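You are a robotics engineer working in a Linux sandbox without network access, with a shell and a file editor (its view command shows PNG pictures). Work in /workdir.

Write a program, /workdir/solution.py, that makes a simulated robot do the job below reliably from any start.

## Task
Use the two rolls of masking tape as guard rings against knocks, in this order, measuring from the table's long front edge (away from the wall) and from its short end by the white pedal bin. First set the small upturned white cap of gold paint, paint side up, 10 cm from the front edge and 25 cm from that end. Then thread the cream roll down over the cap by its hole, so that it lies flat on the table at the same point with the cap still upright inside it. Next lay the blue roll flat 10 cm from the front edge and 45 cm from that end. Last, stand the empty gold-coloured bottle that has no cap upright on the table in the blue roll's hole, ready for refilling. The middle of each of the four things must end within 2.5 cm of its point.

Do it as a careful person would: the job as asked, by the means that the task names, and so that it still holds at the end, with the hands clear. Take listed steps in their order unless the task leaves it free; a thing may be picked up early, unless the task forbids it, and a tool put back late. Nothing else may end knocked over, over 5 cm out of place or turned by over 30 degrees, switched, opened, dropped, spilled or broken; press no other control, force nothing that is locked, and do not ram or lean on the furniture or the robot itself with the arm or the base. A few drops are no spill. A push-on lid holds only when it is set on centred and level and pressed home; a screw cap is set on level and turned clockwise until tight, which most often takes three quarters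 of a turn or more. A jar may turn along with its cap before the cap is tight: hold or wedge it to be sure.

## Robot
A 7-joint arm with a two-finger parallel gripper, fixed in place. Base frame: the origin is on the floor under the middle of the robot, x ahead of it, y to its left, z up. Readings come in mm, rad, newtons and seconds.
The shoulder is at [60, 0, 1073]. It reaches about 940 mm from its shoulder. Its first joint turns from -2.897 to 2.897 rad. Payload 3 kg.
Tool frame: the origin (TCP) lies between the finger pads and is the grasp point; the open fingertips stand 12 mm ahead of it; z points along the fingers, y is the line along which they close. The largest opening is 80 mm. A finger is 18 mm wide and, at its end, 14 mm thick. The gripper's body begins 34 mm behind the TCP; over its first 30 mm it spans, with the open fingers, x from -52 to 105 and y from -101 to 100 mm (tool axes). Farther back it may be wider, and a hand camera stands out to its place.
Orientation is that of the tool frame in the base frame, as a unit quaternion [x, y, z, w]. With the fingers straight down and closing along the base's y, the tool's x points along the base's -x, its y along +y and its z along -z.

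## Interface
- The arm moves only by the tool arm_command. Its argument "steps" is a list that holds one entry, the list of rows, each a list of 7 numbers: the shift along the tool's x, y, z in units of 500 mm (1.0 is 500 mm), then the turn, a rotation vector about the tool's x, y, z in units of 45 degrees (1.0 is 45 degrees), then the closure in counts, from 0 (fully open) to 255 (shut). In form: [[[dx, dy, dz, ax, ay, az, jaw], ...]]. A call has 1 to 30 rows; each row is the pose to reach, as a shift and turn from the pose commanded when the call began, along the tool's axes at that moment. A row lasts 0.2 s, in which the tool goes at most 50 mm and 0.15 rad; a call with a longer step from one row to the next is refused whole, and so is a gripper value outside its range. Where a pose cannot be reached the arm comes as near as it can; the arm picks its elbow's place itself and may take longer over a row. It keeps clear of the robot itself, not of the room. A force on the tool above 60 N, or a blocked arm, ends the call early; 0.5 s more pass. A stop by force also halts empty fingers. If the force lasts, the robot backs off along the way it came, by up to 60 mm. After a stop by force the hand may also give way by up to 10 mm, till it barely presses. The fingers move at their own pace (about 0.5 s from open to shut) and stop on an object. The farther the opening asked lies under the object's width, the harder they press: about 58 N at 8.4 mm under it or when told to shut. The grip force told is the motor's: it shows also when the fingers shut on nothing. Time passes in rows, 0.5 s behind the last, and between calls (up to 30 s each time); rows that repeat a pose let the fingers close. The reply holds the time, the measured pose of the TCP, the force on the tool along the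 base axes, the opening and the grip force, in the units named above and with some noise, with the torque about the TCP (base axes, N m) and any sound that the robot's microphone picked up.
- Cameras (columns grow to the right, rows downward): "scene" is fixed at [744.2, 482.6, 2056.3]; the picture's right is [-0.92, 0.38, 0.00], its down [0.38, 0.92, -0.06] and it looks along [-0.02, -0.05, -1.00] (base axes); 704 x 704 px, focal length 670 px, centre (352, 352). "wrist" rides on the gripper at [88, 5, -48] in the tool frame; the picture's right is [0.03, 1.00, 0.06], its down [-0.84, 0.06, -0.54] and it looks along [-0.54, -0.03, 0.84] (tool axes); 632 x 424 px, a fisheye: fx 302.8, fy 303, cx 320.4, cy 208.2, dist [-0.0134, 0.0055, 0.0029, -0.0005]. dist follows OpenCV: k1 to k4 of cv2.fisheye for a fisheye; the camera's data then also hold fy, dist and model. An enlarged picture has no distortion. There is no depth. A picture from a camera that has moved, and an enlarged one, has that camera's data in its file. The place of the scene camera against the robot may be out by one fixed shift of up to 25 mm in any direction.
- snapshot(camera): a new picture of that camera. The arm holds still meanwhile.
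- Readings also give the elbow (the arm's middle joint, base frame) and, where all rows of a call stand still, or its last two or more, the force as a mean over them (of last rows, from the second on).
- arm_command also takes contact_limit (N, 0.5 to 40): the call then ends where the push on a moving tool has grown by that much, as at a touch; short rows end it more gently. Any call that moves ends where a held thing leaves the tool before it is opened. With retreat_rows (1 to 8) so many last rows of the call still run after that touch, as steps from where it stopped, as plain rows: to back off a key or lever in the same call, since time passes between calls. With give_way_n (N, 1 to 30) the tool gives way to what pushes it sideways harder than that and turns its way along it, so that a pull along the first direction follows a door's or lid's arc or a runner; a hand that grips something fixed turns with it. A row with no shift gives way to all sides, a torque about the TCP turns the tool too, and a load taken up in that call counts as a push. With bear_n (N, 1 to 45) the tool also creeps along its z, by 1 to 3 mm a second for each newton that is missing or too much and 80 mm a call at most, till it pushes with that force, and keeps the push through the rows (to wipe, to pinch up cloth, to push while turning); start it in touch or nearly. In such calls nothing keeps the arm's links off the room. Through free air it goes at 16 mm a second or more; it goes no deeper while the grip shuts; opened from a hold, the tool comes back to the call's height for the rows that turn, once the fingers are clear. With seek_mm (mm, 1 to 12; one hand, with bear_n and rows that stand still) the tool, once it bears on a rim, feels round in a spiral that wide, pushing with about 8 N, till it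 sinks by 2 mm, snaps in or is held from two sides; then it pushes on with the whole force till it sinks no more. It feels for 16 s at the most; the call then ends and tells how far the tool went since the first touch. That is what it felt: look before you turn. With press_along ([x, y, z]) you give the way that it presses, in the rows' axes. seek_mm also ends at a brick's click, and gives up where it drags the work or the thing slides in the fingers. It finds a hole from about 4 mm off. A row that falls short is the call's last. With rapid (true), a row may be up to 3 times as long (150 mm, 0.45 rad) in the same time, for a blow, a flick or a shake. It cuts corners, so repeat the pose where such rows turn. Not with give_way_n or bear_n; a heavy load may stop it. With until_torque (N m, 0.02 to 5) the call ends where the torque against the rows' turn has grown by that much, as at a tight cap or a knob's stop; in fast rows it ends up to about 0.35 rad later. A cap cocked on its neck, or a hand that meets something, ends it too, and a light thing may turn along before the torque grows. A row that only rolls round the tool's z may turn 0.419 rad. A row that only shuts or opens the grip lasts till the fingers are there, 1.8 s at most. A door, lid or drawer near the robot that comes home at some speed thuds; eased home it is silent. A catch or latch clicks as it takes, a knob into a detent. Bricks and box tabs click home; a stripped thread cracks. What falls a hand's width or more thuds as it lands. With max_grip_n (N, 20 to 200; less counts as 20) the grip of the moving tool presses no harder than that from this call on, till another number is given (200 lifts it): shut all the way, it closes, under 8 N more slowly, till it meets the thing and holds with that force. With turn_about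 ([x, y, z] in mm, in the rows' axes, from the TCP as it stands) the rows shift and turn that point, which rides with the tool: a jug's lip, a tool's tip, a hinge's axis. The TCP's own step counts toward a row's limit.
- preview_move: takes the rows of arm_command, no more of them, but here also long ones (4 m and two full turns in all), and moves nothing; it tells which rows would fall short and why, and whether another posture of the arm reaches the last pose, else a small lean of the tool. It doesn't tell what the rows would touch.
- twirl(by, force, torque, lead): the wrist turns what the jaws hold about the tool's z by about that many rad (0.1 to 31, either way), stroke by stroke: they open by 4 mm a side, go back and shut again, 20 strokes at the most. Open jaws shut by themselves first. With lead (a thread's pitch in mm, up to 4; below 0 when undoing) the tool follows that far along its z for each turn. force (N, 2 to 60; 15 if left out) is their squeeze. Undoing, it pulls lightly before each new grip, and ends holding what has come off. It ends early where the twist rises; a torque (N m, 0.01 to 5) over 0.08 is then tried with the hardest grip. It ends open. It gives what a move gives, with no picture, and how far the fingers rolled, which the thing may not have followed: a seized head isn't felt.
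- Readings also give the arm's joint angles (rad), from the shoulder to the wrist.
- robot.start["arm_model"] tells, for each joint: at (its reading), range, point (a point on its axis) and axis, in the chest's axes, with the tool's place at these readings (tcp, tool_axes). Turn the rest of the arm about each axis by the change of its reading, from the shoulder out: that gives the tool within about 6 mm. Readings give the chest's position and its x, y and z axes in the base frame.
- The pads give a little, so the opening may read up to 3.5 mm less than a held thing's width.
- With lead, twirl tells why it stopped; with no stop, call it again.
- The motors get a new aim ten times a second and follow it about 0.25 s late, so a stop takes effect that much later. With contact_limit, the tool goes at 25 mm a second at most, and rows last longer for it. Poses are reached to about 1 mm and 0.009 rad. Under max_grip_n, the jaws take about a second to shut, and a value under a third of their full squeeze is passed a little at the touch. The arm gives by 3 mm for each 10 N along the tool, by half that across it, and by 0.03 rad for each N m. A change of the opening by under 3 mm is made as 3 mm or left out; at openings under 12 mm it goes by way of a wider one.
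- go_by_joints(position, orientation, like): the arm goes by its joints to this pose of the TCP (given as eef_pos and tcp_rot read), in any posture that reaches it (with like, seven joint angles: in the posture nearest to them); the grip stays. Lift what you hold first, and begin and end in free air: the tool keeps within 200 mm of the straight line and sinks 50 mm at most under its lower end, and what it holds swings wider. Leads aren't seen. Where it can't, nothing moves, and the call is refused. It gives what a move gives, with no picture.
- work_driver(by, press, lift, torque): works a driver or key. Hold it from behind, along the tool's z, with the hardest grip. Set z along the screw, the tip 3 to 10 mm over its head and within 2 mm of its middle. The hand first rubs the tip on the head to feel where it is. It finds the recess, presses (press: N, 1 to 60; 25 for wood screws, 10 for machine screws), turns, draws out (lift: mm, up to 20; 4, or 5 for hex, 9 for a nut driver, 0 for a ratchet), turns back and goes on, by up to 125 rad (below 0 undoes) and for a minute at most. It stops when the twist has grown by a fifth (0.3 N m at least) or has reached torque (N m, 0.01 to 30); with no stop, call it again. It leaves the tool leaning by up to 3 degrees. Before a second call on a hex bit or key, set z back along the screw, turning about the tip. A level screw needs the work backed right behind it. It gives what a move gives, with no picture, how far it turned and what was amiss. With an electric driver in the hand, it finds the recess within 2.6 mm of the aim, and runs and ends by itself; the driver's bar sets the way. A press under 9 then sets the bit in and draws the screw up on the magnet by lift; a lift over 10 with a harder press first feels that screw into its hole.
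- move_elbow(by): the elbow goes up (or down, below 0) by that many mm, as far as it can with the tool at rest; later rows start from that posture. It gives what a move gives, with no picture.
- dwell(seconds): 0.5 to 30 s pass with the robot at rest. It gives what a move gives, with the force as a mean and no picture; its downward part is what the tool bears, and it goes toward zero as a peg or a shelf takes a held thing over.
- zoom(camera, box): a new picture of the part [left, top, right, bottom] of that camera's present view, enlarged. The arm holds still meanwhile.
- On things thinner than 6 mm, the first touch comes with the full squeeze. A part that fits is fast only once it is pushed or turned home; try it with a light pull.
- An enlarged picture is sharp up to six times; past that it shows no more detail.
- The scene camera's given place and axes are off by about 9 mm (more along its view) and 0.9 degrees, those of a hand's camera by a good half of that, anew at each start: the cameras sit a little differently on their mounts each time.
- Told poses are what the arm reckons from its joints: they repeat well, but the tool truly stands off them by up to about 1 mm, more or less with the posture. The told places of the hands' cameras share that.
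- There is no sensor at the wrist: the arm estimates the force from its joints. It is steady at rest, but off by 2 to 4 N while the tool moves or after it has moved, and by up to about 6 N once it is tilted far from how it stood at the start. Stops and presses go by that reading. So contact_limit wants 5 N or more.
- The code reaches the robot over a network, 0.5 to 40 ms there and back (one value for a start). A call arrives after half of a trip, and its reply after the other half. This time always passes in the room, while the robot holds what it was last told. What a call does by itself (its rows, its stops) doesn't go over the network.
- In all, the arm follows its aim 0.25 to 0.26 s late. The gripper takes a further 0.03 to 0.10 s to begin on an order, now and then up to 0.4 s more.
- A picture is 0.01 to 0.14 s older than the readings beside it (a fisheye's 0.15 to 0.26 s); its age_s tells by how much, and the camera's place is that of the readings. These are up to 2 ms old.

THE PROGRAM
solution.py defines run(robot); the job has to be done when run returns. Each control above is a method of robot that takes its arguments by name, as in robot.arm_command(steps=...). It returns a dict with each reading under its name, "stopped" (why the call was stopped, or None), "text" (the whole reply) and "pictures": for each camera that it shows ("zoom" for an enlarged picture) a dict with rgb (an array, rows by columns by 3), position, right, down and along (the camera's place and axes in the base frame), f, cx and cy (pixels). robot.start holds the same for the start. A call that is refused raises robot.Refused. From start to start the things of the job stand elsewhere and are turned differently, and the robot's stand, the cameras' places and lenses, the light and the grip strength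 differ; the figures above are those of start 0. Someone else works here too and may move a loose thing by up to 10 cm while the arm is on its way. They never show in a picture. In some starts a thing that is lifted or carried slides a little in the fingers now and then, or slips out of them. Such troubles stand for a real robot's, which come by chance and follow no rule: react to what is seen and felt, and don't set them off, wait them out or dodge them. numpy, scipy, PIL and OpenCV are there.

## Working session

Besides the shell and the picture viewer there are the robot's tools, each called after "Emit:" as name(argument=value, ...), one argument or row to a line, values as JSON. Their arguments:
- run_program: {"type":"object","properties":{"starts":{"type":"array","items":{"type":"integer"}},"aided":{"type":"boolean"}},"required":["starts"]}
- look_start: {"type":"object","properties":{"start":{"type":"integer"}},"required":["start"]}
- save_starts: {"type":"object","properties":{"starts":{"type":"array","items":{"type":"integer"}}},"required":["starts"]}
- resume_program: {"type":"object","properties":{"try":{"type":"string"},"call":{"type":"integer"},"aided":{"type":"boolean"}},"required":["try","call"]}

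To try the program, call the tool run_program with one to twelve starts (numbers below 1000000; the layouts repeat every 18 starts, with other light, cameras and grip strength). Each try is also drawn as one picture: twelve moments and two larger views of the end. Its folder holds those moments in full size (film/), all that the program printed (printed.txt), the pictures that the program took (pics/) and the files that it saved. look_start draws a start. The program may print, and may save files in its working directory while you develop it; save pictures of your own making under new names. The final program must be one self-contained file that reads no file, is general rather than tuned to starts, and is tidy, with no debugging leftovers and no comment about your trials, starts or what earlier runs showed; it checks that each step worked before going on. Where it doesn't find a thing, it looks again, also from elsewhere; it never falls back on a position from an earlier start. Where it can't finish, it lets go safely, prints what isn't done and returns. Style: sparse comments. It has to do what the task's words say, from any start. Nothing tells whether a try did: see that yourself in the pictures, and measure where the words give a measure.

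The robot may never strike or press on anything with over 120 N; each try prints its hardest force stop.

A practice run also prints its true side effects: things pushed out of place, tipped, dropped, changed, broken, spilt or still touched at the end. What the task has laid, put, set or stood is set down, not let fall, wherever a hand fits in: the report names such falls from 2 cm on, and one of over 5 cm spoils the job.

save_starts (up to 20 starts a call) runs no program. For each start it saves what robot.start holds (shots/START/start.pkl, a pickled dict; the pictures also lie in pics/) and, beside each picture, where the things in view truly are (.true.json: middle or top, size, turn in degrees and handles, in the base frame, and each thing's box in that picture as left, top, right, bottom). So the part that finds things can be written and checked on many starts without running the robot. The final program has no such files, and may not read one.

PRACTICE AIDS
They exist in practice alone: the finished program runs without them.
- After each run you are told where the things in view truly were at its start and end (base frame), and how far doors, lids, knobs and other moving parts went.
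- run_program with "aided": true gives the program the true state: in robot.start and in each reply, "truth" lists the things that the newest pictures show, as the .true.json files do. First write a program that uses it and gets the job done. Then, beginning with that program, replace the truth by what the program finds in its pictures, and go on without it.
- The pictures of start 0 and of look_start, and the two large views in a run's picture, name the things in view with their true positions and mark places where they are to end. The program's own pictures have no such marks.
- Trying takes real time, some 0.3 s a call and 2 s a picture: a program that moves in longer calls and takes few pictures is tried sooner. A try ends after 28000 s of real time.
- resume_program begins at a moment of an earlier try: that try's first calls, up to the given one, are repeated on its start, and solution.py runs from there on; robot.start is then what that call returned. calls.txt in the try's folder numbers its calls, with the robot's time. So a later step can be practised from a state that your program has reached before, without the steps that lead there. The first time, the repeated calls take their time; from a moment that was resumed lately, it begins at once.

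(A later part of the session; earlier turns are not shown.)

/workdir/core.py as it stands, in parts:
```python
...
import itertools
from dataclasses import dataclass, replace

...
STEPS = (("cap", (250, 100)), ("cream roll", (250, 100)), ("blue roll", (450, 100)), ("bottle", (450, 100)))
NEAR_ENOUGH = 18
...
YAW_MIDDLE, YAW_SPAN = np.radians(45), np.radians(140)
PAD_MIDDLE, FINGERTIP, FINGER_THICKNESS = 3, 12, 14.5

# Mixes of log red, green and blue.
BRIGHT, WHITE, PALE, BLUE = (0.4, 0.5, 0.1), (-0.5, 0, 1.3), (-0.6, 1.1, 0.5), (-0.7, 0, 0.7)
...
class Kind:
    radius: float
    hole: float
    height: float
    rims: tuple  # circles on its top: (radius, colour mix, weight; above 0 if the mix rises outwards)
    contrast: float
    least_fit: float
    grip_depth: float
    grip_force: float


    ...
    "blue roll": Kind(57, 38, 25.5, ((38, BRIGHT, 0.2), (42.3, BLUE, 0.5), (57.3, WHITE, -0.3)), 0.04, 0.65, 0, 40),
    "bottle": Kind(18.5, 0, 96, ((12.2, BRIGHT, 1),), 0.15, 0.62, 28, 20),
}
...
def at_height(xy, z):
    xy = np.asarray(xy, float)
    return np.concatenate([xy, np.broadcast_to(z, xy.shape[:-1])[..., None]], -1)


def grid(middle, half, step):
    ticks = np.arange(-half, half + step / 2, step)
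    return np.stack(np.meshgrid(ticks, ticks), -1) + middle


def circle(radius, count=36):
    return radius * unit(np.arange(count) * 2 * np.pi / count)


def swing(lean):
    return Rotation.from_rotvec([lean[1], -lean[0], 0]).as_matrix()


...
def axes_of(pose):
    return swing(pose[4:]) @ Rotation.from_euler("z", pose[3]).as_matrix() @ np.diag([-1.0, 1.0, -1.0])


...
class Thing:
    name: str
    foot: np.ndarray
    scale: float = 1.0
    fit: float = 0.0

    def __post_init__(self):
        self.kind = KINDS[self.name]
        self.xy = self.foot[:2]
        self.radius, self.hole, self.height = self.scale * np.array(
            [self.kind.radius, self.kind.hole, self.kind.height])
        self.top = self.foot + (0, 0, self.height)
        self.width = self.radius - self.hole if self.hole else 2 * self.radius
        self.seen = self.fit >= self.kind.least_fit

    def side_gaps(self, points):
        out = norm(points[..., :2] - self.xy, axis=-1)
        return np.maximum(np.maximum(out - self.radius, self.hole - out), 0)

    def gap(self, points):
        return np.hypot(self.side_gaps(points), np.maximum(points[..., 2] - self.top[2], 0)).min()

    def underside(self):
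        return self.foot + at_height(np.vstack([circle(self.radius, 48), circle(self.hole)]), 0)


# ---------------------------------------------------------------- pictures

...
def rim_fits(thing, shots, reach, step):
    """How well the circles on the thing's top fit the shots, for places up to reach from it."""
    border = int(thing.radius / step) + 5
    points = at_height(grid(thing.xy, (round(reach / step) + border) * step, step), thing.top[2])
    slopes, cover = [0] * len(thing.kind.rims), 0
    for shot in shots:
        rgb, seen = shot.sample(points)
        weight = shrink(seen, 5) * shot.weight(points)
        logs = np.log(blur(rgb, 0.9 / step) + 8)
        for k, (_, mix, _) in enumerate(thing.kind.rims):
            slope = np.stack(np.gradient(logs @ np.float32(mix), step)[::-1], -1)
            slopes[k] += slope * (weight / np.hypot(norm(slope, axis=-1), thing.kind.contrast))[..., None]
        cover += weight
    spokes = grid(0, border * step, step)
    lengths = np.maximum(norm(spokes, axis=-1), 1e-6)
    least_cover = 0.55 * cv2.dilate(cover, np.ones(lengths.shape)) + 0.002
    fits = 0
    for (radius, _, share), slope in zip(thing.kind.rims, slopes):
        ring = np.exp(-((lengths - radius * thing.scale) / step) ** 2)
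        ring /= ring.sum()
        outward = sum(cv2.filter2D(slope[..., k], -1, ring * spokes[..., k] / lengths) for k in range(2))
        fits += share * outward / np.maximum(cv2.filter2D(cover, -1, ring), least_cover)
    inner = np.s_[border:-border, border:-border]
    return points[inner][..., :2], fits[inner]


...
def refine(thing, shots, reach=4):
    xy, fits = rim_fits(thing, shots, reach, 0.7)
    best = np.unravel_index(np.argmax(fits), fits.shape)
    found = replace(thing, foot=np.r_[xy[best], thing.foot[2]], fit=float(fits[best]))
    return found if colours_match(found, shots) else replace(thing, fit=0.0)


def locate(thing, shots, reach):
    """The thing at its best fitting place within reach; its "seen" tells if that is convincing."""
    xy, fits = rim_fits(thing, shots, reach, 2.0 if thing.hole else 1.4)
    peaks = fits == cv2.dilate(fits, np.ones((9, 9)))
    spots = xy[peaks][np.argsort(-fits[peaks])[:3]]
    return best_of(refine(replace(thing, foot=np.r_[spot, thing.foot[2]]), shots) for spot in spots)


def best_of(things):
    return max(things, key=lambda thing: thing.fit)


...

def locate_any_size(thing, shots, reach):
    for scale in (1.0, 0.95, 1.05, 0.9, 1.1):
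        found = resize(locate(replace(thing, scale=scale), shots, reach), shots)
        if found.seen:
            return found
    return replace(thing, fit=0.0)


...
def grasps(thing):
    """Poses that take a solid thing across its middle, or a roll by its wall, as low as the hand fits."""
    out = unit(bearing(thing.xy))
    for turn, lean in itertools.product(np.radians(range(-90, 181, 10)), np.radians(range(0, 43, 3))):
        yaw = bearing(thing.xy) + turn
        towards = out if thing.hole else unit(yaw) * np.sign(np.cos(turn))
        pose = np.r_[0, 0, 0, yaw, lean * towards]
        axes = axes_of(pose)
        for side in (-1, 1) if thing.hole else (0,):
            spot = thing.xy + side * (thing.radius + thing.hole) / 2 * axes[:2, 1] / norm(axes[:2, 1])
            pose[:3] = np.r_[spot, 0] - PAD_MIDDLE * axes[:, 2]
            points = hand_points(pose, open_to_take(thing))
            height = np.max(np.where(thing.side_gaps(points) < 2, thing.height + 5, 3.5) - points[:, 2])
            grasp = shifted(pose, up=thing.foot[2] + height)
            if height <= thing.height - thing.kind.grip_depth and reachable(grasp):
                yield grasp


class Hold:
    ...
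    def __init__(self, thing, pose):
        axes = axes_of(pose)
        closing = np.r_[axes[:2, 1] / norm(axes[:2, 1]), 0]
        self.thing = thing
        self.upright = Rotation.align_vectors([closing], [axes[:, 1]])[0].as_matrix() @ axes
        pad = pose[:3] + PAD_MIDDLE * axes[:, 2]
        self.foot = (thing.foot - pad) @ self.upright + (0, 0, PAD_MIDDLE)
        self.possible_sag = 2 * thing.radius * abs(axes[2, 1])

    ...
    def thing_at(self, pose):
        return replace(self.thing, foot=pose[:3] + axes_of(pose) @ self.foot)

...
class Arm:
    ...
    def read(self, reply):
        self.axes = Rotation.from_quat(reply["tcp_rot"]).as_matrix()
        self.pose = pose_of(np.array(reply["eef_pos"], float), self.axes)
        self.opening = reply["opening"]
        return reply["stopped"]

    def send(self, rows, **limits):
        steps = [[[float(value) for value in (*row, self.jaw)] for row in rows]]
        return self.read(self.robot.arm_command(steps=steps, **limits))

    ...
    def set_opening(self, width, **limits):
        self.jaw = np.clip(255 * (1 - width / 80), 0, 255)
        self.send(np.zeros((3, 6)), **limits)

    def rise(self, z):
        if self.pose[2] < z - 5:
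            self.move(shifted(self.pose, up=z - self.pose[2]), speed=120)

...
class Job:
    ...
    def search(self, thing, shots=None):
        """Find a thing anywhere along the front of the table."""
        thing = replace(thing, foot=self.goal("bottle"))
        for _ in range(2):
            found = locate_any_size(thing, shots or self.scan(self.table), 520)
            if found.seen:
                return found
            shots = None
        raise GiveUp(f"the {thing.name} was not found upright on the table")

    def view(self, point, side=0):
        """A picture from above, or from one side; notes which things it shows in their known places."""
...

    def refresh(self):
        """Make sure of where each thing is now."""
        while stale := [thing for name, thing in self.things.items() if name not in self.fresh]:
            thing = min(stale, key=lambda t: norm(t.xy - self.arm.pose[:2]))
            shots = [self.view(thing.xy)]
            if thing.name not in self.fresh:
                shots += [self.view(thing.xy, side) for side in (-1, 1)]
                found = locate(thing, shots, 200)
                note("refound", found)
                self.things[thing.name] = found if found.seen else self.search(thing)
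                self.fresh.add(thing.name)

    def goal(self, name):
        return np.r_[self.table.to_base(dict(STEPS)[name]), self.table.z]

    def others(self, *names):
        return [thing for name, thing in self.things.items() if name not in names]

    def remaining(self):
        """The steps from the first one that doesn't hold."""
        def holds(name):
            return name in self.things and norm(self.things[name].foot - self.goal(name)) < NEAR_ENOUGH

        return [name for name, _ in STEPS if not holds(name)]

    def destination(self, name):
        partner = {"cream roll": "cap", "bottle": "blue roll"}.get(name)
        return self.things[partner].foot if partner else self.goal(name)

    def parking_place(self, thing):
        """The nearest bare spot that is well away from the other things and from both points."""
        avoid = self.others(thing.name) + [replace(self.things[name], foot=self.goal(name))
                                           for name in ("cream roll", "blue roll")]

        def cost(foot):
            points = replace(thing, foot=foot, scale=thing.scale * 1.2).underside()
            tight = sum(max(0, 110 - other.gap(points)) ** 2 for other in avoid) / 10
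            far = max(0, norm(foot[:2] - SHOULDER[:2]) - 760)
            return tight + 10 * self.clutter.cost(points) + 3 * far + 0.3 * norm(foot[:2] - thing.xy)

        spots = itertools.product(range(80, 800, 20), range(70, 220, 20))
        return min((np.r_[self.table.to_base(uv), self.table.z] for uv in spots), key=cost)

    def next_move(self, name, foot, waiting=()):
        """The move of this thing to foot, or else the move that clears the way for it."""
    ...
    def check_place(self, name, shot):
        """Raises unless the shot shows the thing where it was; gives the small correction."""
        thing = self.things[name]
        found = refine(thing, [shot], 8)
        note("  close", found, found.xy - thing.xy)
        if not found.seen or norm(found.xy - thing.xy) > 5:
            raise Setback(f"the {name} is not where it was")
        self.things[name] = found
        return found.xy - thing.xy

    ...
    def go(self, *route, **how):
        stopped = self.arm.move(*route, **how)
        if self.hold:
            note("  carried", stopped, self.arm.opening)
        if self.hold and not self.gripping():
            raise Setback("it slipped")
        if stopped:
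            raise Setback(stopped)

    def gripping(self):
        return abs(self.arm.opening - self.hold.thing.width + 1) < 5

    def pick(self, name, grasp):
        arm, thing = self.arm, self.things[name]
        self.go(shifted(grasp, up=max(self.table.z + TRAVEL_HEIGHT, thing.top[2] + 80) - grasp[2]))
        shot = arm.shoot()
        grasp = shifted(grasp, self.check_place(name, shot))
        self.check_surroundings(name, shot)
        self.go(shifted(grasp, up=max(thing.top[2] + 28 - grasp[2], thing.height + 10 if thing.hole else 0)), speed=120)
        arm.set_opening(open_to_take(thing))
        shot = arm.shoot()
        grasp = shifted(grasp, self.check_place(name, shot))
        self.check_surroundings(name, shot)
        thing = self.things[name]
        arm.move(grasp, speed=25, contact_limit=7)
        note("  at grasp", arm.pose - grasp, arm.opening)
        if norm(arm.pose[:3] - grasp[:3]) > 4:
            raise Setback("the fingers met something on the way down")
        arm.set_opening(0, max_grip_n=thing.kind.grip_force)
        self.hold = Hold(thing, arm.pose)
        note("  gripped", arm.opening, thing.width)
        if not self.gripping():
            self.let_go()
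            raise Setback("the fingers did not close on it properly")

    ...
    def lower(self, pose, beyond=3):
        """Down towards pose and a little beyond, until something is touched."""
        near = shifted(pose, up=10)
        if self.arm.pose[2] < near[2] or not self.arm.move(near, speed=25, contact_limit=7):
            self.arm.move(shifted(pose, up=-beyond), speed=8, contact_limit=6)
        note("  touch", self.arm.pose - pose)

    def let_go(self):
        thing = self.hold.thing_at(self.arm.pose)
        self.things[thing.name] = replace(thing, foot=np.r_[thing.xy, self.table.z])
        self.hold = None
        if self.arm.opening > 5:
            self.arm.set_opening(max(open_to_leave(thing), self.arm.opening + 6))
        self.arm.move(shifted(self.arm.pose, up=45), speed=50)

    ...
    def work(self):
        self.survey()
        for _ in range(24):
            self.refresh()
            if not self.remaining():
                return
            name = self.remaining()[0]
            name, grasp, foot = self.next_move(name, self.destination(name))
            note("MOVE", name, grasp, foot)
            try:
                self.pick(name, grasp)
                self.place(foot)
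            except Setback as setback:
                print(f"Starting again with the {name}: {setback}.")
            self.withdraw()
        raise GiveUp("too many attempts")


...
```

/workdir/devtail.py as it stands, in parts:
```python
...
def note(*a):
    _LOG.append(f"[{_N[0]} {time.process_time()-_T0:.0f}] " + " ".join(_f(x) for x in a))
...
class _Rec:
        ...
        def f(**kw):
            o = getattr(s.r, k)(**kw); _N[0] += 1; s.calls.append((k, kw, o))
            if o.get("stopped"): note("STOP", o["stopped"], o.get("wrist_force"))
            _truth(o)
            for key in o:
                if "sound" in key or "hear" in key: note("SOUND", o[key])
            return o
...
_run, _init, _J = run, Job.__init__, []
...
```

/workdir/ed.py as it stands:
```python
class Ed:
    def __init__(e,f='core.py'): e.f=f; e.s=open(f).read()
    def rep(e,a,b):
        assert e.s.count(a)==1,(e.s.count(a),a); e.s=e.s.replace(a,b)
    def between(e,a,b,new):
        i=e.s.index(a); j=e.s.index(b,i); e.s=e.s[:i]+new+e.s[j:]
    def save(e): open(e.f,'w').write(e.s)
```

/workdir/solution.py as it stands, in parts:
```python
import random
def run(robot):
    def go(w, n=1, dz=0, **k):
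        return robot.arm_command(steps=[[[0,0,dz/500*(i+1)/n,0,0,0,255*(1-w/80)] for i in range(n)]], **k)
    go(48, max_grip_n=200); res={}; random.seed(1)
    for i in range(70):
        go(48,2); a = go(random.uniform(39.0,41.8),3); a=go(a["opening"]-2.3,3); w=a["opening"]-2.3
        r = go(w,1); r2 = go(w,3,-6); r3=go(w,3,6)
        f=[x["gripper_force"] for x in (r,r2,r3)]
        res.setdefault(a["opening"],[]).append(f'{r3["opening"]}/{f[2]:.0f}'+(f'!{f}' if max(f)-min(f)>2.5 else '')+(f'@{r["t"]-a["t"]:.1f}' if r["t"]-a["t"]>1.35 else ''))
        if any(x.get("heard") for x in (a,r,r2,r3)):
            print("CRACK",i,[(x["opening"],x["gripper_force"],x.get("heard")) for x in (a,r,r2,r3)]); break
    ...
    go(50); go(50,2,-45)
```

```bash
cd /workdir && cp core.py core_v1.py && python - <<'E'
from ed import Ed
e=Ed()
e.rep("from dataclasses import dataclass, replace","from dataclasses import dataclass, field, replace")
e.rep("PAD_MIDDLE, FINGERTIP, FINGER_THICKNESS = 3, 12, 14.5\n","PAD_MIDDLE, FINGERTIP, FINGER_THICKNESS = 3, 12, 14.5\nLEAST_JAW_STEP = 2.3\n")
e.rep("    grip_force: float\n","    grip_force: float  # 0 if it is too thin for even the least squeeze\n")
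e.rep("0.15, 0.62, 28, 20),","0.15, 0.62, 28, 0),")
e.rep("""    fit: float = 0.0

""","""    fit: float = 0.0
    slope: np.ndarray = field(default_factory=lambda: np.zeros(2))

""")
e.rep("""    def side_gaps(self, points):
""","""    def flat_at(self, foot):
        return replace(self, foot=foot, slope=np.zeros(2))

    def rise_at(self, xy):
        return (xy - self.xy) @ self.slope

    def lies_on(self, other):
        return self.hole > 0 and self.top[2] > other.top[2] and self.side_gaps(other.xy) < other.radius - 2.5

    def side_gaps(self, points):
""")
e.rep("""    points = at_height(grid(thing.xy, (round(reach / step) + border) * step, step), thing.top[2])
""","""    xy = grid(thing.xy, (round(reach / step) + border) * step, step)
    points = at_height(xy, thing.top[2] + thing.rise_at(xy))
""")
e.rep("return points[inner][..., :2], fits[inner]","return xy[inner], fits[inner]")
e.rep("""def locate_any_size(""","""def tilt(roll, shots):
    \"\"\"The roll with one side up on something, if that fits the shots clearly better than lying flat.\"\"\"
    def aslant(near, slope, reach):
        return refine(replace(near, foot=np.r_[near.xy, roll.foot[2] + roll.radius * norm(slope)], slope=slope),
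                      shots, reach)

    found = best_of(aslant(roll, slope, 14) for size in (0.1, 0.2, 0.3) for slope in circle(size, 8))
    for step in (0.04, 0.02):
        found = best_of(aslant(found, slope, 3) for slope in grid(found.slope, step, step).reshape(-1, 2))
    note("tilt", roll, found, found.slope)
    return found if found.fit > roll.fit + 0.08 and norm(found.slope) > 0.05 else roll


def locate_any_size(""")
e.rep("pose = np.r_[0, 0, 0, yaw, lean * towards]","pose = np.r_[0, 0, 0, yaw, lean * towards + thing.slope]")
e.rep("""            height = np.max(np.where(thing.side_gaps(points) < 2, thing.height + 5, 3.5) - points[:, 2])
""","""            floor = np.maximum(thing.rise_at(points[:, :2]), -thing.radius * norm(thing.slope))
            height = np.max(floor + np.where(thing.side_gaps(points) < 2, thing.height + 5, 3.5) - points[:, 2])
""")
e.rep("if height <= thing.height - thing.kind.grip_depth and","if height - thing.rise_at(spot) <= thing.height - thing.kind.grip_depth and")
e.between("""        axes = axes_of(pose)
        closing =""","""        self.possible_sag""","""        pad = pose[:3] + PAD_MIDDLE * axes_of(pose)[:, 2]
        axes = swing(thing.slope).T @ axes_of(pose)
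        closing = np.r_[axes[:2, 1] / norm(axes[:2, 1]), 0]
        self.thing = thing
        self.upright = Rotation.align_vectors([closing], [axes[:, 1]])[0].as_matrix() @ axes
        to_foot = (thing.top - pad) @ swing(thing.slope) - (0, 0, thing.height)
        self.foot = to_foot @ self.upright + (0, 0, PAD_MIDDLE)
""")
e.rep("return replace(self.thing, foot=pose[:3] + axes_of(pose) @ self.foot)","return self.thing.flat_at(pose[:3] + axes_of(pose) @ self.foot)")
e.rep("""        self.opening = reply["opening"]
""","""        self.opening, self.squeeze = reply["opening"], reply["gripper_force"]
        self.laden = self.opening > 5 and self.squeeze > 0.6
""")
e.rep("""    def rise(self, z):""","""    def pinch(self, width):
        \"\"\"Close lightly, in the least steps that the jaws make: a longer one may end in a hard squeeze.\"\"\"
        self.set_opening(width + 4, max_grip_n=200)
        self.set_opening(self.opening - LEAST_JAW_STEP)
        for _ in range(2):
            self.set_opening(self.opening - LEAST_JAW_STEP)
            if self.squeeze > 2.5:
                break

    def rise(self, z):""")
e.rep("""        thing = replace(thing, foot=self.goal("bottle"))
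        for _ in range(2):""","""        thing = thing.flat_at(self.goal("bottle"))
        for _ in range(2):""")
e.between("""    def refresh(self):""","""    def goal(self""","""    def refresh(self):
        \"\"\"Make sure of where each thing is now: the rolls first, since one may hide the cap.\"\"\"
        while stale := [thing for name, thing in self.things.items() if name not in self.fresh]:
            thing = min(stale, key=lambda t: (not t.hole, norm(t.xy - self.arm.pose[:2])))
            shot = self.view(thing.xy)
            if thing.name not in self.fresh:
                self.things[thing.name] = self.find_again(thing, shot)
                self.fresh.add(thing.name)

    def find_again(self, thing, shot):
        shots = [shot] + [self.view(thing.xy, side) for side in (-1, 1)]
        found = locate(thing.flat_at(np.r_[thing.xy, self.table.z]), shots, 200)
        if thing.hole:
            found = tilt(found, shots)
        note("refound", found)
        if found.seen:
            return found
        if any(other.lies_on(thing) for other in self.others(thing.name)):
            return thing
        return self.search(thing)

""")
e.between("""    def remaining(self):""","""    def destination""","""    def propped(self):
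        return [name for name, thing in self.things.items()
                if thing.slope.any() or any(thing.lies_on(other) for other in self.others(name))]

    def remaining(self):
        placed = [name for name, thing in self.things.items() if norm(thing.foot - self.goal(name)) < NEAR_ENOUGH]
        return [name for name, _ in STEPS if name not in placed or name in self.propped()]

""")
e.rep("""[replace(self.things[name], foot=self.goal(name))
                                           for name""","""[self.things[name].flat_at(self.goal(name))
                                           for name""")
e.rep("if not found.seen or norm(found.xy - thing.xy) > 5:","if found.fit < 0.75 * thing.kind.least_fit or norm(found.xy - thing.xy) > 5:")
e.rep("return abs(self.arm.opening - self.hold.thing.width + 1) < 5","return self.arm.laden and abs(self.arm.opening - self.hold.thing.width + 1) < 5")
e.rep("""        arm.set_opening(0, max_grip_n=thing.kind.grip_force)
""","""        if thing.kind.grip_force:
            arm.set_opening(0, max_grip_n=thing.kind.grip_force)
        else:
            arm.pinch(thing.width)
""")
e.rep('note("  gripped", arm.opening, thing.width)','note("  gripped", arm.opening, arm.squeeze, thing.width)')
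e.rep('note("  carried", stopped, self.arm.opening)','note("  carried", stopped, self.arm.opening, self.arm.squeeze)')
e.rep("""        if self.arm.opening > 5:
            self.lower(""","""        if self.arm.laden:
            self.lower(""")
e.between("""            name = self.remaining()[0]""","""            note("MOVE\"""","""            name = (self.propped() or self.remaining())[0]
            foot = self.parking_place(self.things[name]) if self.propped() else self.destination(name)
            name, grasp, foot = self.next_move(name, foot)
""")
e.save()
d=Ed('devtail.py')
d.rep("""            o = getattr(s.r, k)(**kw);""","""            o = _inject(s.r, k, kw) or getattr(s.r, k)(**kw);""")
d.rep("class _Rec:","""INJECT = None
_DONE = []
def _inject(r, k, kw):
    j = _J and _J[0]
    if not (INJECT and j and j.hold and k == "arm_command" and not _DONE and j.hold.thing.name == INJECT[0]): return None
    rows = np.array(kw["steps"][0]); arm = j.arm
    if norm((arm.axes @ rows[-1, :3])[:2]) * 500 < 20: return None
    D = np.random.default_rng(int(abs(r.start["eef_pos"][0] * 10) + r.start["pictures"]["wrist"]["rgb"].sum())).uniform(*INJECT[2])
    feet = [arm.pose[:3] + arm.axes @ (row[:3] * 500 + Rotation.from_rotvec(row[3:6] * np.pi / 4).apply(j.hold.foot)) for row in rows]
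    near = [i for i, f in enumerate(feet) if norm(f[:2] - j.things[INJECT[1]].xy) < D]
    if not near: return None
    _DONE.append(1); i = near[0]; jaw = rows[0, 6]
    rows = rows[:i + 2]; rows[i:, 6] = 255 * (1 - (arm.opening + 6) / 80)
    note("INJECTED SLIP", D, i)
    r.arm_command(steps=[rows.tolist()])
    return r.arm_command(steps=[[[0, 0, -0.02, 0, 0, 0, float(rows[-1, 6])]] + [[0, 0, -0.02, 0, 0, 0, float(jaw)]] * 2])
class _Rec:""")
d.save()
E
cat > build.sh <<'E'
#!/bin/bash
cd /workdir; cat core.py devtail.py > solution.py; [ -n "$1" ] && echo "$1" >> solution.py; python -c "import solution"
E
chmod +x build.sh; ./build.sh 'INJECT = ("cream roll", "cap", (15, 70))'
```

```text
(no output)
```

Emit:
run_program(
  starts=[1,3,4,7,9,10,12,15],
  aided=true,
)

```text
start 1: the program ran to its end; ended at 323 s after 195 calls; force stops 0; side effects: none; picture: runs/020_start1/film.png
truly, at the start (base frame, mm): upturned cap of gold paint middle [356.0, 549.0, 766.0], turned -144.0 degrees; bare front strip top [781.0, 441.0, 756.0], turned 3.0 degrees; masking tape middle [81.0, 472.0, 769.0], turned 78.0 degrees; masking tape middle [477.0, 419.0, 769.0], turned -171.0 degrees; empty uncapped paint bottle middle [689.0, 533.0, 804.0], turned -21.0 degrees
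truly, at the end (base frame, mm): upturned cap of gold paint middle [252.0, 387.0, 765.0], turned -129.0 degrees; bare front strip top [781.0, 441.0, 756.0], turned 3.0 degrees; masking tape middle [262.0, 391.0, 769.0], turned 113.0 degrees; masking tape middle [453.0, 398.0, 769.0], turned -171.0 degrees; empty uncapped paint bottle middle [453.0, 396.0, 804.0], turned -21.0 degrees; turntable plate middle [388.0, 665.0, 799.0], turned to 0.0 degrees (shut 0.0, open 360.0); turntable stand middle [388.0, 665.0, 773.0], turned 0.0 degrees; white mixing cup middle [580.0, 650.0, 773.0], turned 21.0 degrees; stubby yellow brush middle [168.0, 633.0, 762.0], turned 18.0 degrees; gold paint bottle cap middle [521.0, 796.0, 848.0], turned 43.0 degrees; gold paint bottle middle [521.0, 796.0, 804.0], turned 43.0 degrees; wooden stir stick middle [93.0, 588.0, 757.0], turned -7.0 degrees; rinse jar middle [446.0, 826.0, 801.0], turned 56.0 degrees; fine black brush middle [136.0, 686.0, 759.0], turned 2.0 degrees
truly, parts that move: turntable plate turns from 0 (shut) to 360 (open) degrees: 0 at the start, 0 to 0 on the way, 0 at the end
Starting again with the cream roll: it slipped.
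Done: the cap stands in the cream roll and the bottle in the blue roll, each at its point.

start 3: the program ran to its end; ended at 353 s after 216 calls; force stops 0; side effects: none; picture: runs/020_start3/film.png
truly, at the start (base frame, mm): upturned cap of gold paint middle [544.0, 460.0, 771.0], turned 50.0 degrees; bare front strip top [846.0, 437.0, 761.0], turned 0.0 degrees; masking tape middle [163.0, 528.0, 774.0], turned -44.0 degrees; masking tape middle [757.0, 434.0, 774.0], turned -33.0 degrees; empty uncapped paint bottle middle [384.0, 528.0, 809.0], turned -87.0 degrees; wooden stir stick middle [254.0, 608.0, 762.0], turned -2.0 degrees; turntable plate middle [477.0, 681.0, 804.0], turned to 0.0 degrees (shut 0.0, open 360.0); stubby yellow brush middle [153.0, 636.0, 768.0], turned -6.0 degrees; turntable stand middle [477.0, 681.0, 778.0], turned -22.0 degrees; white mixing cup middle [598.0, 618.0, 778.0], turned -7.0 degrees; fine black brush middle [227.0, 715.0, 764.0], turned -5.0 degrees; wide red brush middle [214.0, 758.0, 766.0], turned 3.0 degrees
truly, at the end (base frame, mm): upturned cap of gold paint middle [321.0, 413.0, 771.0], turned 93.0 degrees; bare front strip top [846.0, 437.0, 761.0], turned 0.0 degrees; masking tape middle [315.0, 406.0, 774.0], turned -41.0 degrees; masking tape middle [518.0, 413.0, 774.0], turned -17.0 degrees; empty uncapped paint bottle middle [518.0, 413.0, 809.0], turned -92.0 degrees; white mixing cup middle [598.0, 618.0, 778.0], turned -7.0 degrees; turntable plate middle [477.0, 681.0, 804.0], turned to 0.0 degrees (shut 0.0, open 360.0); turntable stand middle [477.0, 681.0, 778.0], turned -22.0 degrees; wooden stir stick middle [254.0, 608.0, 762.0], turned -2.0 degrees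; gold paint bottle cap middle [590.0, 825.0, 853.0], turned 40.0 degrees; fine black brush middle [227.0, 715.0, 764.0], turned -5.0 degrees; gold paint bottle middle [590.0, 825.0, 809.0], turned 40.0 degrees; blue mixing cup middle [377.0, 808.0, 778.0], turned 8.0 degrees
truly, parts that move: turntable plate turns from 0 (shut) to 360 (open) degrees: 0 at the start, 0 to 0 on the way, 0 at the end
Starting again with the cream roll: it slipped.
Starting again with the bottle: stopped in row 6: the held thing left the tool; the commanded pose is now the measured one.
Done: the cap stands in the cream roll and the bottle in the blue roll, each at its point.

start 4: the program ran to its end; ended at 206 s after 104 calls; force stops 0; side effects: none; picture: runs/020_start4/film.png
truly, at the start (base frame, mm): upturned cap of gold paint middle [469.0, 530.0, 775.0], turned -80.0 degrees; bare front strip top [796.0, 479.0, 766.0], turned 3.0 degrees; masking tape middle [158.0, 556.0, 779.0], turned -7.0 degrees; masking tape middle [668.0, 519.0, 779.0], turned -35.0 degrees; empty uncapped paint bottle middle [530.0, 553.0, 814.0], turned -29.0 degrees
truly, at the end (base frame, mm): bare front strip top [796.0, 479.0, 766.0], turned 3.0 degrees; masking tape middle [259.0, 434.0, 790.0], turned -5.0 degrees; masking tape middle [668.0, 519.0, 779.0], turned -35.0 degrees; empty uncapped paint bottle middle [530.0, 553.0, 814.0], turned -29.0 degrees; white mixing cup middle [561.0, 660.0, 782.0], turned 16.0 degrees; black timer case middle [737.0, 747.0, 810.0], turned -36.0 degrees; turntable plate middle [404.0, 709.0, 809.0], turned to 0.0 degrees (shut 0.0, open 360.0); gold paint bottle cap middle [539.0, 837.0, 858.0], turned 16.0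 degrees; turntable stand middle [404.0, 709.0, 783.0], turned 49.0 degrees; gold paint bottle middle [539.0, 837.0, 814.0], turned 16.0 degrees; small blue brush middle [910.0, 678.0, 770.0], turned 159.0 degrees; rinse jar middle [450.0, 846.0, 811.0], turned 2.0 degrees
truly, parts that move: turntable plate turns from 0 (shut) to 360 (open) degrees: 0 at the start, 0 to 0 on the way, 0 at the end
Starting again with the cream roll: it slipped.
Stopped: the cap was not found upright on the table. Not done: blue roll, bottle.

start 7: the program ran to its end; ended at 508 s after 366 calls; force stops 0; side effects: none; picture: runs/020_start7/film.png
truly, at the start (base frame, mm): upturned cap of gold paint middle [400.0, 426.0, 761.0], turned -154.0 degrees; bare front strip top [828.0, 466.0, 752.0], turned 4.0 degrees; masking tape middle [170.0, 494.0, 764.0], turned 53.0 degrees; masking tape middle [511.0, 484.0, 764.0], turned 120.0 degrees; empty uncapped paint bottle middle [740.0, 555.0, 799.0], turned -139.0 degrees; turntable plate middle [447.0, 688.0, 794.0], turned to -0.0 degrees (shut 0.0, open 360.0); turntable stand middle [447.0, 688.0, 769.0], turned 21.0 degrees; wooden stir stick middle [184.0, 580.0, 752.0], turned -15.0 degrees
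truly, at the end (base frame, mm): upturned cap of gold paint middle [297.0, 403.0, 761.0], turned 173.0 degrees; bare front strip top [828.0, 466.0, 752.0], turned 4.0 degrees; masking tape middle [305.0, 411.0, 764.0], turned 67.0 degrees; masking tape middle [500.0, 416.0, 764.0], turned 149.0 degrees; empty uncapped paint bottle middle [740.0, 555.0, 799.0], turned -139.0 degrees; black timer case middle [763.0, 732.0, 795.0], turned -35.0 degrees; white mixing cup middle [615.0, 700.0, 768.0], turned -6.0 degrees; small blue brush middle [971.0, 734.0, 756.0], turned 176.0 degrees; gold paint bottle cap middle [553.0, 816.0, 844.0], turned 22.0 degrees; turntable plate middle [447.0, 688.0, 794.0], turned to -0.0 degrees (shut 0.0, open 360.0); gold paint bottle middle [553.0, 816.0, 800.0], turned 22.0 degrees; cream rosette middle [1038.0, 667.0, 755.0], turned 14.0 degrees; winged plaque middle [830.0, 945.0, 759.0], turned 20.0 degrees; rinse jar middle [437.0, 841.0, 797.0], turned 37.0 degrees; black medallion middle [943.0, 907.0, 754.0], turned 4.0 degrees
truly, parts that move: turntable plate turns from 0 (shut) to 360 (open) degrees: -0 at the start, -0 to -0 on the way, -0 at the end
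Starting again with the cream roll: it slipped.
Starting again with the bottle: the bottle is not where it was.
Starting again with the bottle: the bottle is not where it was.
Starting again with the bottle: the bottle is not where it was.
Starting again with the bottle: the bottle is not where it was.
Starting again with the bottle: the bottle is not where it was.
Starting again with the bottle: the bottle is not where it was.
Starting again with the bottle: the bottle is not where it was.
Starting again with the bottle: the bottle is not where it was.
Starting again with the bottle: the bottle is not where it was.
Starting again with the bottle: the bottle is not where it was.
Starting again with the bottle: the bottle is not where it was.
Starting again with the bottle: the bottle is not where it was.
Starting again with the bottle: the bottle is not where it was.
Starting again with the bottle: the bottle is not where it was.
Starting again with the bottle: the bottle is not where it was.
Starting again with the bottle: the bottle is not where it was.
Starting again with the bottle: the bottle is not where it was.
Starting again with the bottle: the bottle is not where it was.
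Stopped: too many attempts. Not done: bottle.

start 9: the program ran to its end; ended at 233 s after 135 calls; force stops 0; side effects: none; picture: runs/020_start9/film.png
truly, at the start (base frame, mm): upturned cap of gold paint middle [477.0, 421.0, 775.0], turned 72.0 degrees; bare front strip top [868.0, 461.0, 766.0], turned 2.0 degrees; masking tape middle [213.0, 517.0, 778.0], turned 173.0 degrees; masking tape middle [616.0, 466.0, 778.0], turned 83.0 degrees; empty uncapped paint bottle middle [339.0, 557.0, 813.0], turned 162.0 degrees; wooden stir stick middle [262.0, 622.0, 766.0], turned -18.0 degrees; stubby yellow brush middle [241.0, 661.0, 772.0], turned -2.0 degrees; fine black brush middle [270.0, 731.0, 768.0], turned 4.0 degrees; turntable plate middle [482.0, 688.0, 808.0], turned to 0.0 degrees (shut 0.0, open 360.0); turntable stand middle [482.0, 688.0, 783.0], turned 36.0 degrees; wide red brush middle [250.0, 773.0, 771.0], turned 11.0 degrees; blue mixing cup middle [403.0, 805.0, 782.0], turned -47.0 degrees
truly, at the end (base frame, mm): upturned cap of gold paint middle [341.0, 423.0, 775.0], turned 42.0 degrees; bare front strip top [868.0, 461.0, 766.0], turned 2.0 degrees; masking tape middle [330.0, 436.0, 778.0], turned 179.0 degrees; masking tape middle [541.0, 426.0, 778.0], turned 76.0 degrees; empty uncapped paint bottle middle [541.0, 425.0, 813.0], turned 163.0 degrees; turntable plate middle [482.0, 688.0, 808.0], turned to 0.0 degrees (shut 0.0, open 360.0); turntable stand middle [482.0, 688.0, 783.0], turned 36.0 degrees; white mixing cup middle [660.0, 669.0, 782.0], turned -9.0 degrees; wooden stir stick middle [262.0, 622.0, 766.0], turned -18.0 degrees; stubby yellow brush middle [241.0, 661.0, 772.0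], turned -2.0 degrees; gold paint bottle cap middle [610.0, 844.0, 858.0], turned 52.0 degrees; blue mixing cup middle [403.0, 805.0, 782.0], turned -47.0 degrees; fine black brush middle [270.0, 731.0, 768.0], turned 4.0 degrees; gold paint bottle middle [610.0, 844.0, 814.0], turned 52.0 degrees
truly, parts that move: turntable plate turns from 0 (shut) to 360 (open) degrees: 0 at the start, 0 to 0 on the way, 0 at the end
Starting again with the cream roll: it slipped.
Starting again with the blue roll: it met something on the way down.
Done: the cap stands in the cream roll and the bottle in the blue roll, each at its point.

start 10: the program ran to its end; ended at 333 s after 188 calls; force stops 0; side effects: none; picture: runs/020_start10/film.png
truly, at the start (base frame, mm): upturned cap of gold paint middle [447.0, 471.0, 779.0], turned -141.0 degrees; bare front strip top [760.0, 451.0, 769.0], turned 6.0 degrees; masking tape middle [56.0, 448.0, 782.0], turned 35.0 degrees; masking tape middle [597.0, 500.0, 782.0], turned 52.0 degrees; empty uncapped paint bottle middle [601.0, 355.0, 817.0], turned -125.0 degrees; turntable plate middle [359.0, 645.0, 812.0], turned to -0.0 degrees (shut 0.0, open 360.0); turntable stand middle [359.0, 645.0, 786.0], turned -51.0 degrees; wooden stir stick middle [141.0, 518.0, 770.0], turned -18.0 degrees; stubby yellow brush middle [140.0, 603.0, 776.0], turned -19.0 degrees; white mixing cup middle [532.0, 645.0, 786.0], turned 66.0 degrees; gold paint bottle cap middle [489.0, 800.0, 861.0], turned -31.0 degrees; rinse jar middle [371.0, 793.0, 814.0], turned -14.0 degrees; fine black brush middle [80.0, 663.0, 772.0], turned 15.0 degrees
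truly, at the end (base frame, mm): upturned cap of gold paint middle [239.0, 372.0, 779.0], turned -141.0 degrees; bare front strip top [760.0, 451.0, 769.0], turned 6.0 degrees; masking tape middle [235.0, 364.0, 782.0], turned 6.0 degrees; masking tape middle [434.0, 391.0, 782.0], turned 49.0 degrees; empty uncapped paint bottle middle [433.0, 389.0, 817.0], turned -125.0 degrees; turntable plate middle [359.0, 645.0, 812.0], turned to -0.0 degrees (shut 0.0, open 360.0); turntable stand middle [359.0, 645.0, 786.0], turned -51.0 degrees; white mixing cup middle [532.0, 645.0, 786.0], turned 66.0 degrees; wooden stir stick middle [141.0, 518.0, 770.0], turned -18.0 degrees; stubby yellow brush middle [140.0, 603.0, 776.0], turned -19.0 degrees; gold paint bottle cap middle [489.0, 800.0, 861.0], turned -31.0 degrees; rinse jar middle [371.0, 793.0, 814.0], turned -14.0 degrees; gold paint bottle middle [489.0, 800.0, 817.0], turned -31.0 degrees
truly, parts that move: turntable plate turns from 0 (shut) to 360 (open) degrees: -0 at the start, -0 to -0 on the way, -0 at the end
Starting again with the cream roll: the cream roll is not where it was.
Starting again with the cream roll: it slipped.
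Done: the cap stands in the cream roll and the bottle in the blue roll, each at its point.

start 12: the program ran to its end; ended at 233 s after 137 calls; force stops 0; side effects: none; picture: runs/020_start12/film.png
truly, at the start (base frame, mm): upturned cap of gold paint middle [567.0, 349.0, 776.0], turned 137.0 degrees; bare front strip top [857.0, 412.0, 767.0], turned -2.0 degrees; masking tape middle [173.0, 491.0, 779.0], turned 12.0 degrees; masking tape middle [708.0, 376.0, 779.0], turned 98.0 degrees; empty uncapped paint bottle middle [411.0, 369.0, 815.0], turned -107.0 degrees
truly, at the end (base frame, mm): upturned cap of gold paint middle [327.0, 404.0, 776.0], turned 107.0 degrees; bare front strip top [857.0, 412.0, 767.0], turned -2.0 degrees; masking tape middle [318.0, 405.0, 779.0], turned -67.0 degrees; masking tape middle [526.0, 396.0, 779.0], turned 148.0 degrees; empty uncapped paint bottle middle [526.0, 396.0, 815.0], turned -107.0 degrees; turntable plate middle [496.0, 665.0, 810.0], turned to 0.0 degrees (shut 0.0, open 360.0); turntable stand middle [496.0, 665.0, 784.0], turned -1.0 degrees; wooden stir stick middle [283.0, 576.0, 768.0], turned 61.0 degrees; white mixing cup middle [614.0, 701.0, 783.0], turned 45.0 degrees; gold paint bottle cap middle [613.0, 789.0, 859.0], turned 26.0 degrees; stubby yellow brush middle [232.0, 617.0, 773.0], turned 27.0 degrees; fine black brush middle [275.0, 702.0, 770.0], turned -3.0 degrees; gold paint bottle middle [613.0, 789.0, 815.0], turned 26.0 degrees
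truly, parts that move: turntable plate turns from 0 (shut) to 360 (open) degrees: 0 at the start, 0 to 0 on the way, 0 at the end
Starting again with the cream roll: it slipped.
Done: the cap stands in the cream roll and the bottle in the blue roll, each at its point.

start 15: the program ran to its end; ended at 339 s after 194 calls; force stops 0; side effects: none; picture: runs/020_start15/film.png
truly, at the start (base frame, mm): upturned cap of gold paint middle [621.0, 353.0, 770.0], turned -149.0 degrees; bare front strip top [901.0, 352.0, 761.0], turned -5.0 degrees; masking tape middle [222.0, 489.0, 773.0], turned -42.0 degrees; masking tape middle [768.0, 393.0, 773.0], turned 73.0 degrees; empty uncapped paint bottle middle [446.0, 510.0, 809.0], turned 63.0 degrees
truly, at the end (base frame, mm): upturned cap of gold paint middle [369.0, 370.0, 770.0], turned 160.0 degrees; bare front strip top [901.0, 352.0, 761.0], turned -5.0 degrees; masking tape middle [364.0, 364.0, 773.0], turned -40.0 degrees; masking tape middle [570.0, 355.0, 773.0], turned 73.0 degrees; empty uncapped paint bottle middle [570.0, 355.0, 809.0], turned 63.0 degrees; turntable plate middle [557.0, 633.0, 804.0], turned to 0.0 degrees (shut 0.0, open 360.0); turntable stand middle [557.0, 633.0, 778.0], turned -20.0 degrees; white mixing cup middle [715.0, 647.0, 777.0], turned -46.0 degrees; wooden stir stick middle [324.0, 598.0, 762.0], turned 33.0 degrees; gold paint bottle cap middle [677.0, 748.0, 853.0], turned 14.0 degrees; gold paint bottle middle [677.0, 748.0, 809.0], turned 14.0 degrees; fine black brush middle [314.0, 671.0, 764.0], turned -12.0 degrees; rinse jar middle [559.0, 768.0, 806.0], turned 39.0 degrees; stubby yellow brush middle [245.0, 606.0,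 767.0], turned 23.0 degrees
truly, parts that move: turntable plate turns from 0 (shut) to 360 (open) degrees: 0 at the start, 0 to 0 on the way, 0 at the end
Starting again with the cream roll: the cream roll is not where it was.
Starting again with the cream roll: it slipped.
Done: the cap stands in the cream roll and the bottle in the blue roll, each at its point.
```

```bash
cd /workdir && n=$(ls runs | tail -1 | cut -c1-3); for d in runs/${n}*; do echo == $d; grep -A40 "INJECTED" $d/log.txt | grep -E "INJ|TRUE|tilt |refound|MOVE|PRINT|gripped|  close" | head -14| cut -c1-170; done
```

```text
== runs/020_start1
[66 23] INJECTED SLIP 30.17 8
[67 23]     TRUE cap [268. 382. 768.] tilt 9 tool [14.28 50.17 47.64] 
[67 23]     TRUE cream roll [256. 403. 780.] tilt 11 tool [-9.39 44.86 35.79] 
[67 23] PRINT Starting again with the cream roll: it slipped.
[76 25] tilt cream roll [255.86 406.41 756.6 ] s=1.014 fit=0.59 cream roll [254.46 405.01 765.74] s=1.014 fit=0.90 [ 0.1  -0.12]
[76 25] refound cream roll [254.46 405.01 765.74] s=1.014 fit=0.90
[82 26] refound cap [269.24 381.62 756.6 ] s=1.022 fit=0.53
[84 27] MOVE cream roll [258.77 453.72 779.62   3.04   0.15  -0.03] [ 76.96 486.57 756.6 ]
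[86 27]   close cream roll [253.76 405.01 765.74] s=1.014 fit=0.89 [-0.7 -0.7]
[89 27]   close cream roll [253.76 404.31 765.74] s=1.014 fit=0.68 [ 0.  -0.7]
[91 27]     TRUE cap [253. 411. 765.] tilt 0 tool [-3.5  41.19 15.15] 
[91 27]     TRUE cream roll [254. 404. 772.] tilt 3 tool [-0.8  48.16  8.59] 
[91 27]   gripped 18.80 43.60 19.27
[92 27]     TRUE cream roll [254. 404. 800.] tilt 3 tool [-0.06 48.07  8.89] 
== runs/020_start10
[83 28] INJECTED SLIP 26.51 8
[84 28]     TRUE cap [240. 371. 779.] tilt 0 tool [  2.4  -58.59  49.74] 
[84 28]     TRUE cream roll [197. 364. 794.] tilt 11 tool [-24.98 -24.62  34.9 ] 
[84 28] PRINT Starting again with the cream roll: it slipped.
[93 29] tilt cream roll [194.62 364.51 769.5 ] s=1.030 fit=0.60 cream roll [195.32 363.11 778.97] s=1.030 fit=0.93 [0.16 0.02]
[93 29] refound cream roll [195.32 363.11 778.97] s=1.030 fit=0.93
[103 30] refound cap [239.75 370.66 769.5 ] s=1.016 fit=0.19
[103 31] MOVE cream roll [170.35 321.4  789.82   2.61   0.16   0.02] [ 55.07 461.71 769.5 ]
[105 31]   close cream roll [195.32 364.51 778.97] s=1.030 fit=0.89 [0.  0.7]
[108 31]   close cream roll [194.62 365.21 778.97] s=1.030 fit=0.71 [-0.7  0.7]
[110 31]   gripped 19.70 35.60 19.57
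[111 31]     TRUE cream roll [194. 365. 817.] tilt 11 tool [  0.13 -49.21   2.37] 
[112 31]     TRUE cream roll [ 53. 461. 812.] tilt 2 tool [  0.27 -49.     2.28] 
[114 32]     TRUE cream roll [ 52. 462. 793.] tilt 2 tool [ -0.59 -49.27   1.68] 
== runs/020_start12
[66 22] INJECTED SLIP 24.90 12
[67 22]     TRUE cap [327. 404. 776.] tilt 0 tool [ -1.19 -54.88  49.5 ] 
[67 22]     TRUE cream roll [309. 409. 779.] tilt 0 tool [-16.02 -43.52  46.5 ] 
[67 22] PRINT Starting again with the cream roll: it slipped.
[76 23] tilt cream roll [309.36 408.42 767.2 ] s=0.948 fit=0.96 cream roll [308.66 408.42 768.02] s=0.948 fit=0.94 [ 0.01 -0.01]
[76 23] refound cream roll [309.36 408.42 767.2 ] s=0.948 fit=0.96
[78 24] MOVE cream roll [267.43 424.86 782.7    1.2    0.     0.  ] [326.73 402.43 767.2 ]
[80 25]   close cream roll [307.96 408.42 767.2 ] s=0.948 fit=0.97 [-1.4  0. ]
[83 25]   close cream roll [307.26 407.72 767.2 ] s=0.948 fit=0.92 [-0.7 -0.7]
[85 25]     TRUE cream roll [306. 406. 779.] tilt 0 tool [  0.84 -43.73   3.93] 
[85 25]   gripped 15.40 34.20 18.01
[86 25]     TRUE cream roll [306. 407. 812.] tilt 0 tool [  0.53 -44.24   3.87] 
[87 25]     TRUE cream roll [318. 404. 812.] tilt 0 tool [  0.23 -44.45   3.67] 
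[89 25]     TRUE cream roll [319. 405. 789.] tilt 0 tool [ -0.46 -44.28   4.27] 
== runs/020_start15
[77 27] INJECTED SLIP 46.37 7
[78 27]     TRUE cap [389. 365. 770.] tilt 0 tool [ 18.92 -82.25  49.86] 
[78 27]     TRUE cream roll [331. 385. 783.] tilt 12 tool [-12.12 -29.37  36.72] 
[78 27] PRINT Starting again with the cream roll: it slipped.
[87 29] tilt cream roll [330.22 385.81 761.2 ] s=0.924 fit=0.71 cream roll [329.52 385.11 768.27] s=0.924 fit=0.89 [ 0.12 -0.06]
[87 29] refound cream roll [329.52 385.11 768.27] s=0.924 fit=0.89
[95 29] refound cap [389.13 364.18 761.2 ] s=1.014 fit=0.63
[95 30] MOVE cream roll [303.42 349.95 782.99   2.53   0.12  -0.06] [210.59 492.17 761.2 ]
[97 30]   close cream roll [329.52 385.81 768.27] s=0.924 fit=0.84 [0.7 0. ]
[100 30]   close cream roll [328.82 387.21 768.27] s=0.924 fit=0.69 [-0.7  1.4]
[102 31]     TRUE cream roll [329. 386. 782.] tilt 11 tool [  0.83 -43.46   3.15] 
[102 31]   gripped 17.30 32.60 17.56
[103 31]     TRUE cream roll [329. 386. 808.] tilt 11 tool [  1.5  -43.6    2.58] 
[104 31]     TRUE cream roll [210. 492. 805.] tilt 3 tool [  0.41 -43.88   3.86] 
== runs/020_start3
[68 22] INJECTED SLIP 37.55 9
[69 22]     TRUE cap [338. 397. 771.] tilt 0 tool [ 33.99 -50.73  48.06] 
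[69 22]     TRUE cream roll [298. 414. 785.] tilt 11 tool [ -9.07 -44.78  34.08] 
[69 22] PRINT Starting again with the cream roll: it slipped.
[78 24] tilt cream roll [298.53 417.1  761.4 ] s=1.030 fit=0.66 cream roll [296.43 415.7  770.34] s=1.030 fit=0.92 [ 0.14 -0.06]
[78 24] refound cream roll [296.43 415.7  770.34] s=1.030 fit=0.92
[86 25] refound cap [308.61 391.22 761.4 ] s=1.008 fit=0.00
[86 26] MOVE cream roll [248.89 398.46 781.46   1.93   0.14  -0.06] [165.7  518.83 761.4 ]
[88 26]   close cream roll [296.43 416.4  770.34] s=1.030 fit=0.91 [1.4 0.7]
[91 26]   close cream roll [297.13 417.1  770.34] s=1.030 fit=0.78 [0.7 0.7]
[93 26]   gripped 20.10 36.60 19.57
[94 26]     TRUE cream roll [297. 416. 813.] tilt 10 tool [  0.38 -48.52   3.56] 
[95 26]     TRUE cream roll [164. 519. 808.] tilt 2 tool [  0.59 -48.69   3.36] 
[97 26]     TRUE cream roll [164. 519. 785.] tilt 2 tool [  0.29 -48.69   4.14] 
== runs/020_start4
[64 23] INJECTED SLIP 31.91 7
[65 23]     TRUE cap [285. 402. 775.] tilt 0 tool [ 8.51  7.89 50.72] 
[65 23]     TRUE cream roll [259. 434. 790.] tilt 12 tool [ 0.69 48.38 35.74] 
[65 23] PRINT Starting again with the cream roll: it slipped.
[78 24] refound cap [281.09 430.47 765.7 ] s=1.016 fit=0.19
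[103 32] PRINT Stopped: the cap was not found upright on the table. Not done: blue roll, bottle.
== runs/020_start7
[66 24] INJECTED SLIP 50.68 6
[67 24]     TRUE cap [344. 355. 761.] tilt 0 tool [ 19.3  -40.39  48.7 ] 
[67 24]     TRUE cream roll [261. 431. 764.] tilt 0 tool [ 0.33 70.54 46.06] 
[67 24] PRINT Starting again with the cream roll: it slipped.
[76 26] tilt cream roll [259.97 430.87 752.1 ] s=0.970 fit=0.97 cream roll [259.97 430.87 754.31] s=0.970 fit=0.93 [-0.   -0.04]
[76 26] refound cream roll [259.97 430.87 752.1 ] s=0.970 fit=0.97
[82 26] refound cap [343.84 355.37 752.1 ] s=1.000 fit=0.94
[84 29] MOVE cream roll [218.24 411.32 767.6    2.01   0.     0.  ] [123.92 478.83 752.1 ]
[86 29]   close cream roll [259.97 430.87 752.1 ] s=0.970 fit=0.97 [0. 0.]
[89 30]   close cream roll [259.97 430.17 752.1 ] s=0.970 fit=0.95 [ 0.  -0.7]
[91 30]     TRUE cream roll [261. 429. 764.] tilt 0 tool [  1.51 -46.47   3.08] 
[91 30]   gripped 18.50 21.10 18.43
== runs/020_start9
[62 24] INJECTED SLIP 17.56 8
[63 24]     TRUE cream roll [330. 436. 778.] tilt 0 tool [-3.06 74.47 47.01] 
[63 24] PRINT Starting again with the cream roll: it slipped.
[72 26] tilt cream roll [330.75 435.88 766.2 ] s=0.992 fit=0.93 cream roll [330.75 435.88 767.06] s=0.992 fit=0.91 [-0.01 -0.01]
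[72 26] refound cream roll [330.75 435.88 766.2 ] s=0.992 fit=0.93
[72 27] MOVE blue roll [575.08 441.28 781.7    2.09   0.     0.  ] [539.59 426.58 766.2 ]
[74 27]   close blue roll [616.99 464.58 766.2 ] s=0.984 fit=0.98 [1.4 0. ]
[77 27]   close blue roll [616.29 465.28 766.2 ] s=0.984 fit=0.94 [-0.7  0.7]
[79 27]   gripped 17.60 37.00 18.70
[80 27]     TRUE blue roll [617. 464. 782.] tilt 3 tool [  1.24 -46.21  25.08] 
[81 27]     TRUE blue roll [539. 425. 782.] tilt 3 tool [  1.9  -45.34  25.13] 
[83 27]     TRUE blue roll [540. 426. 778.] tilt 0 tool [  1.51 -46.33  22.21] 
[83 27] PRINT Starting again with the blue roll: it met something on the way down.
[84 28]     TRUE blue roll [540. 426. 785.] tilt 0 tool [  1.8  -46.67  22.01] 
```

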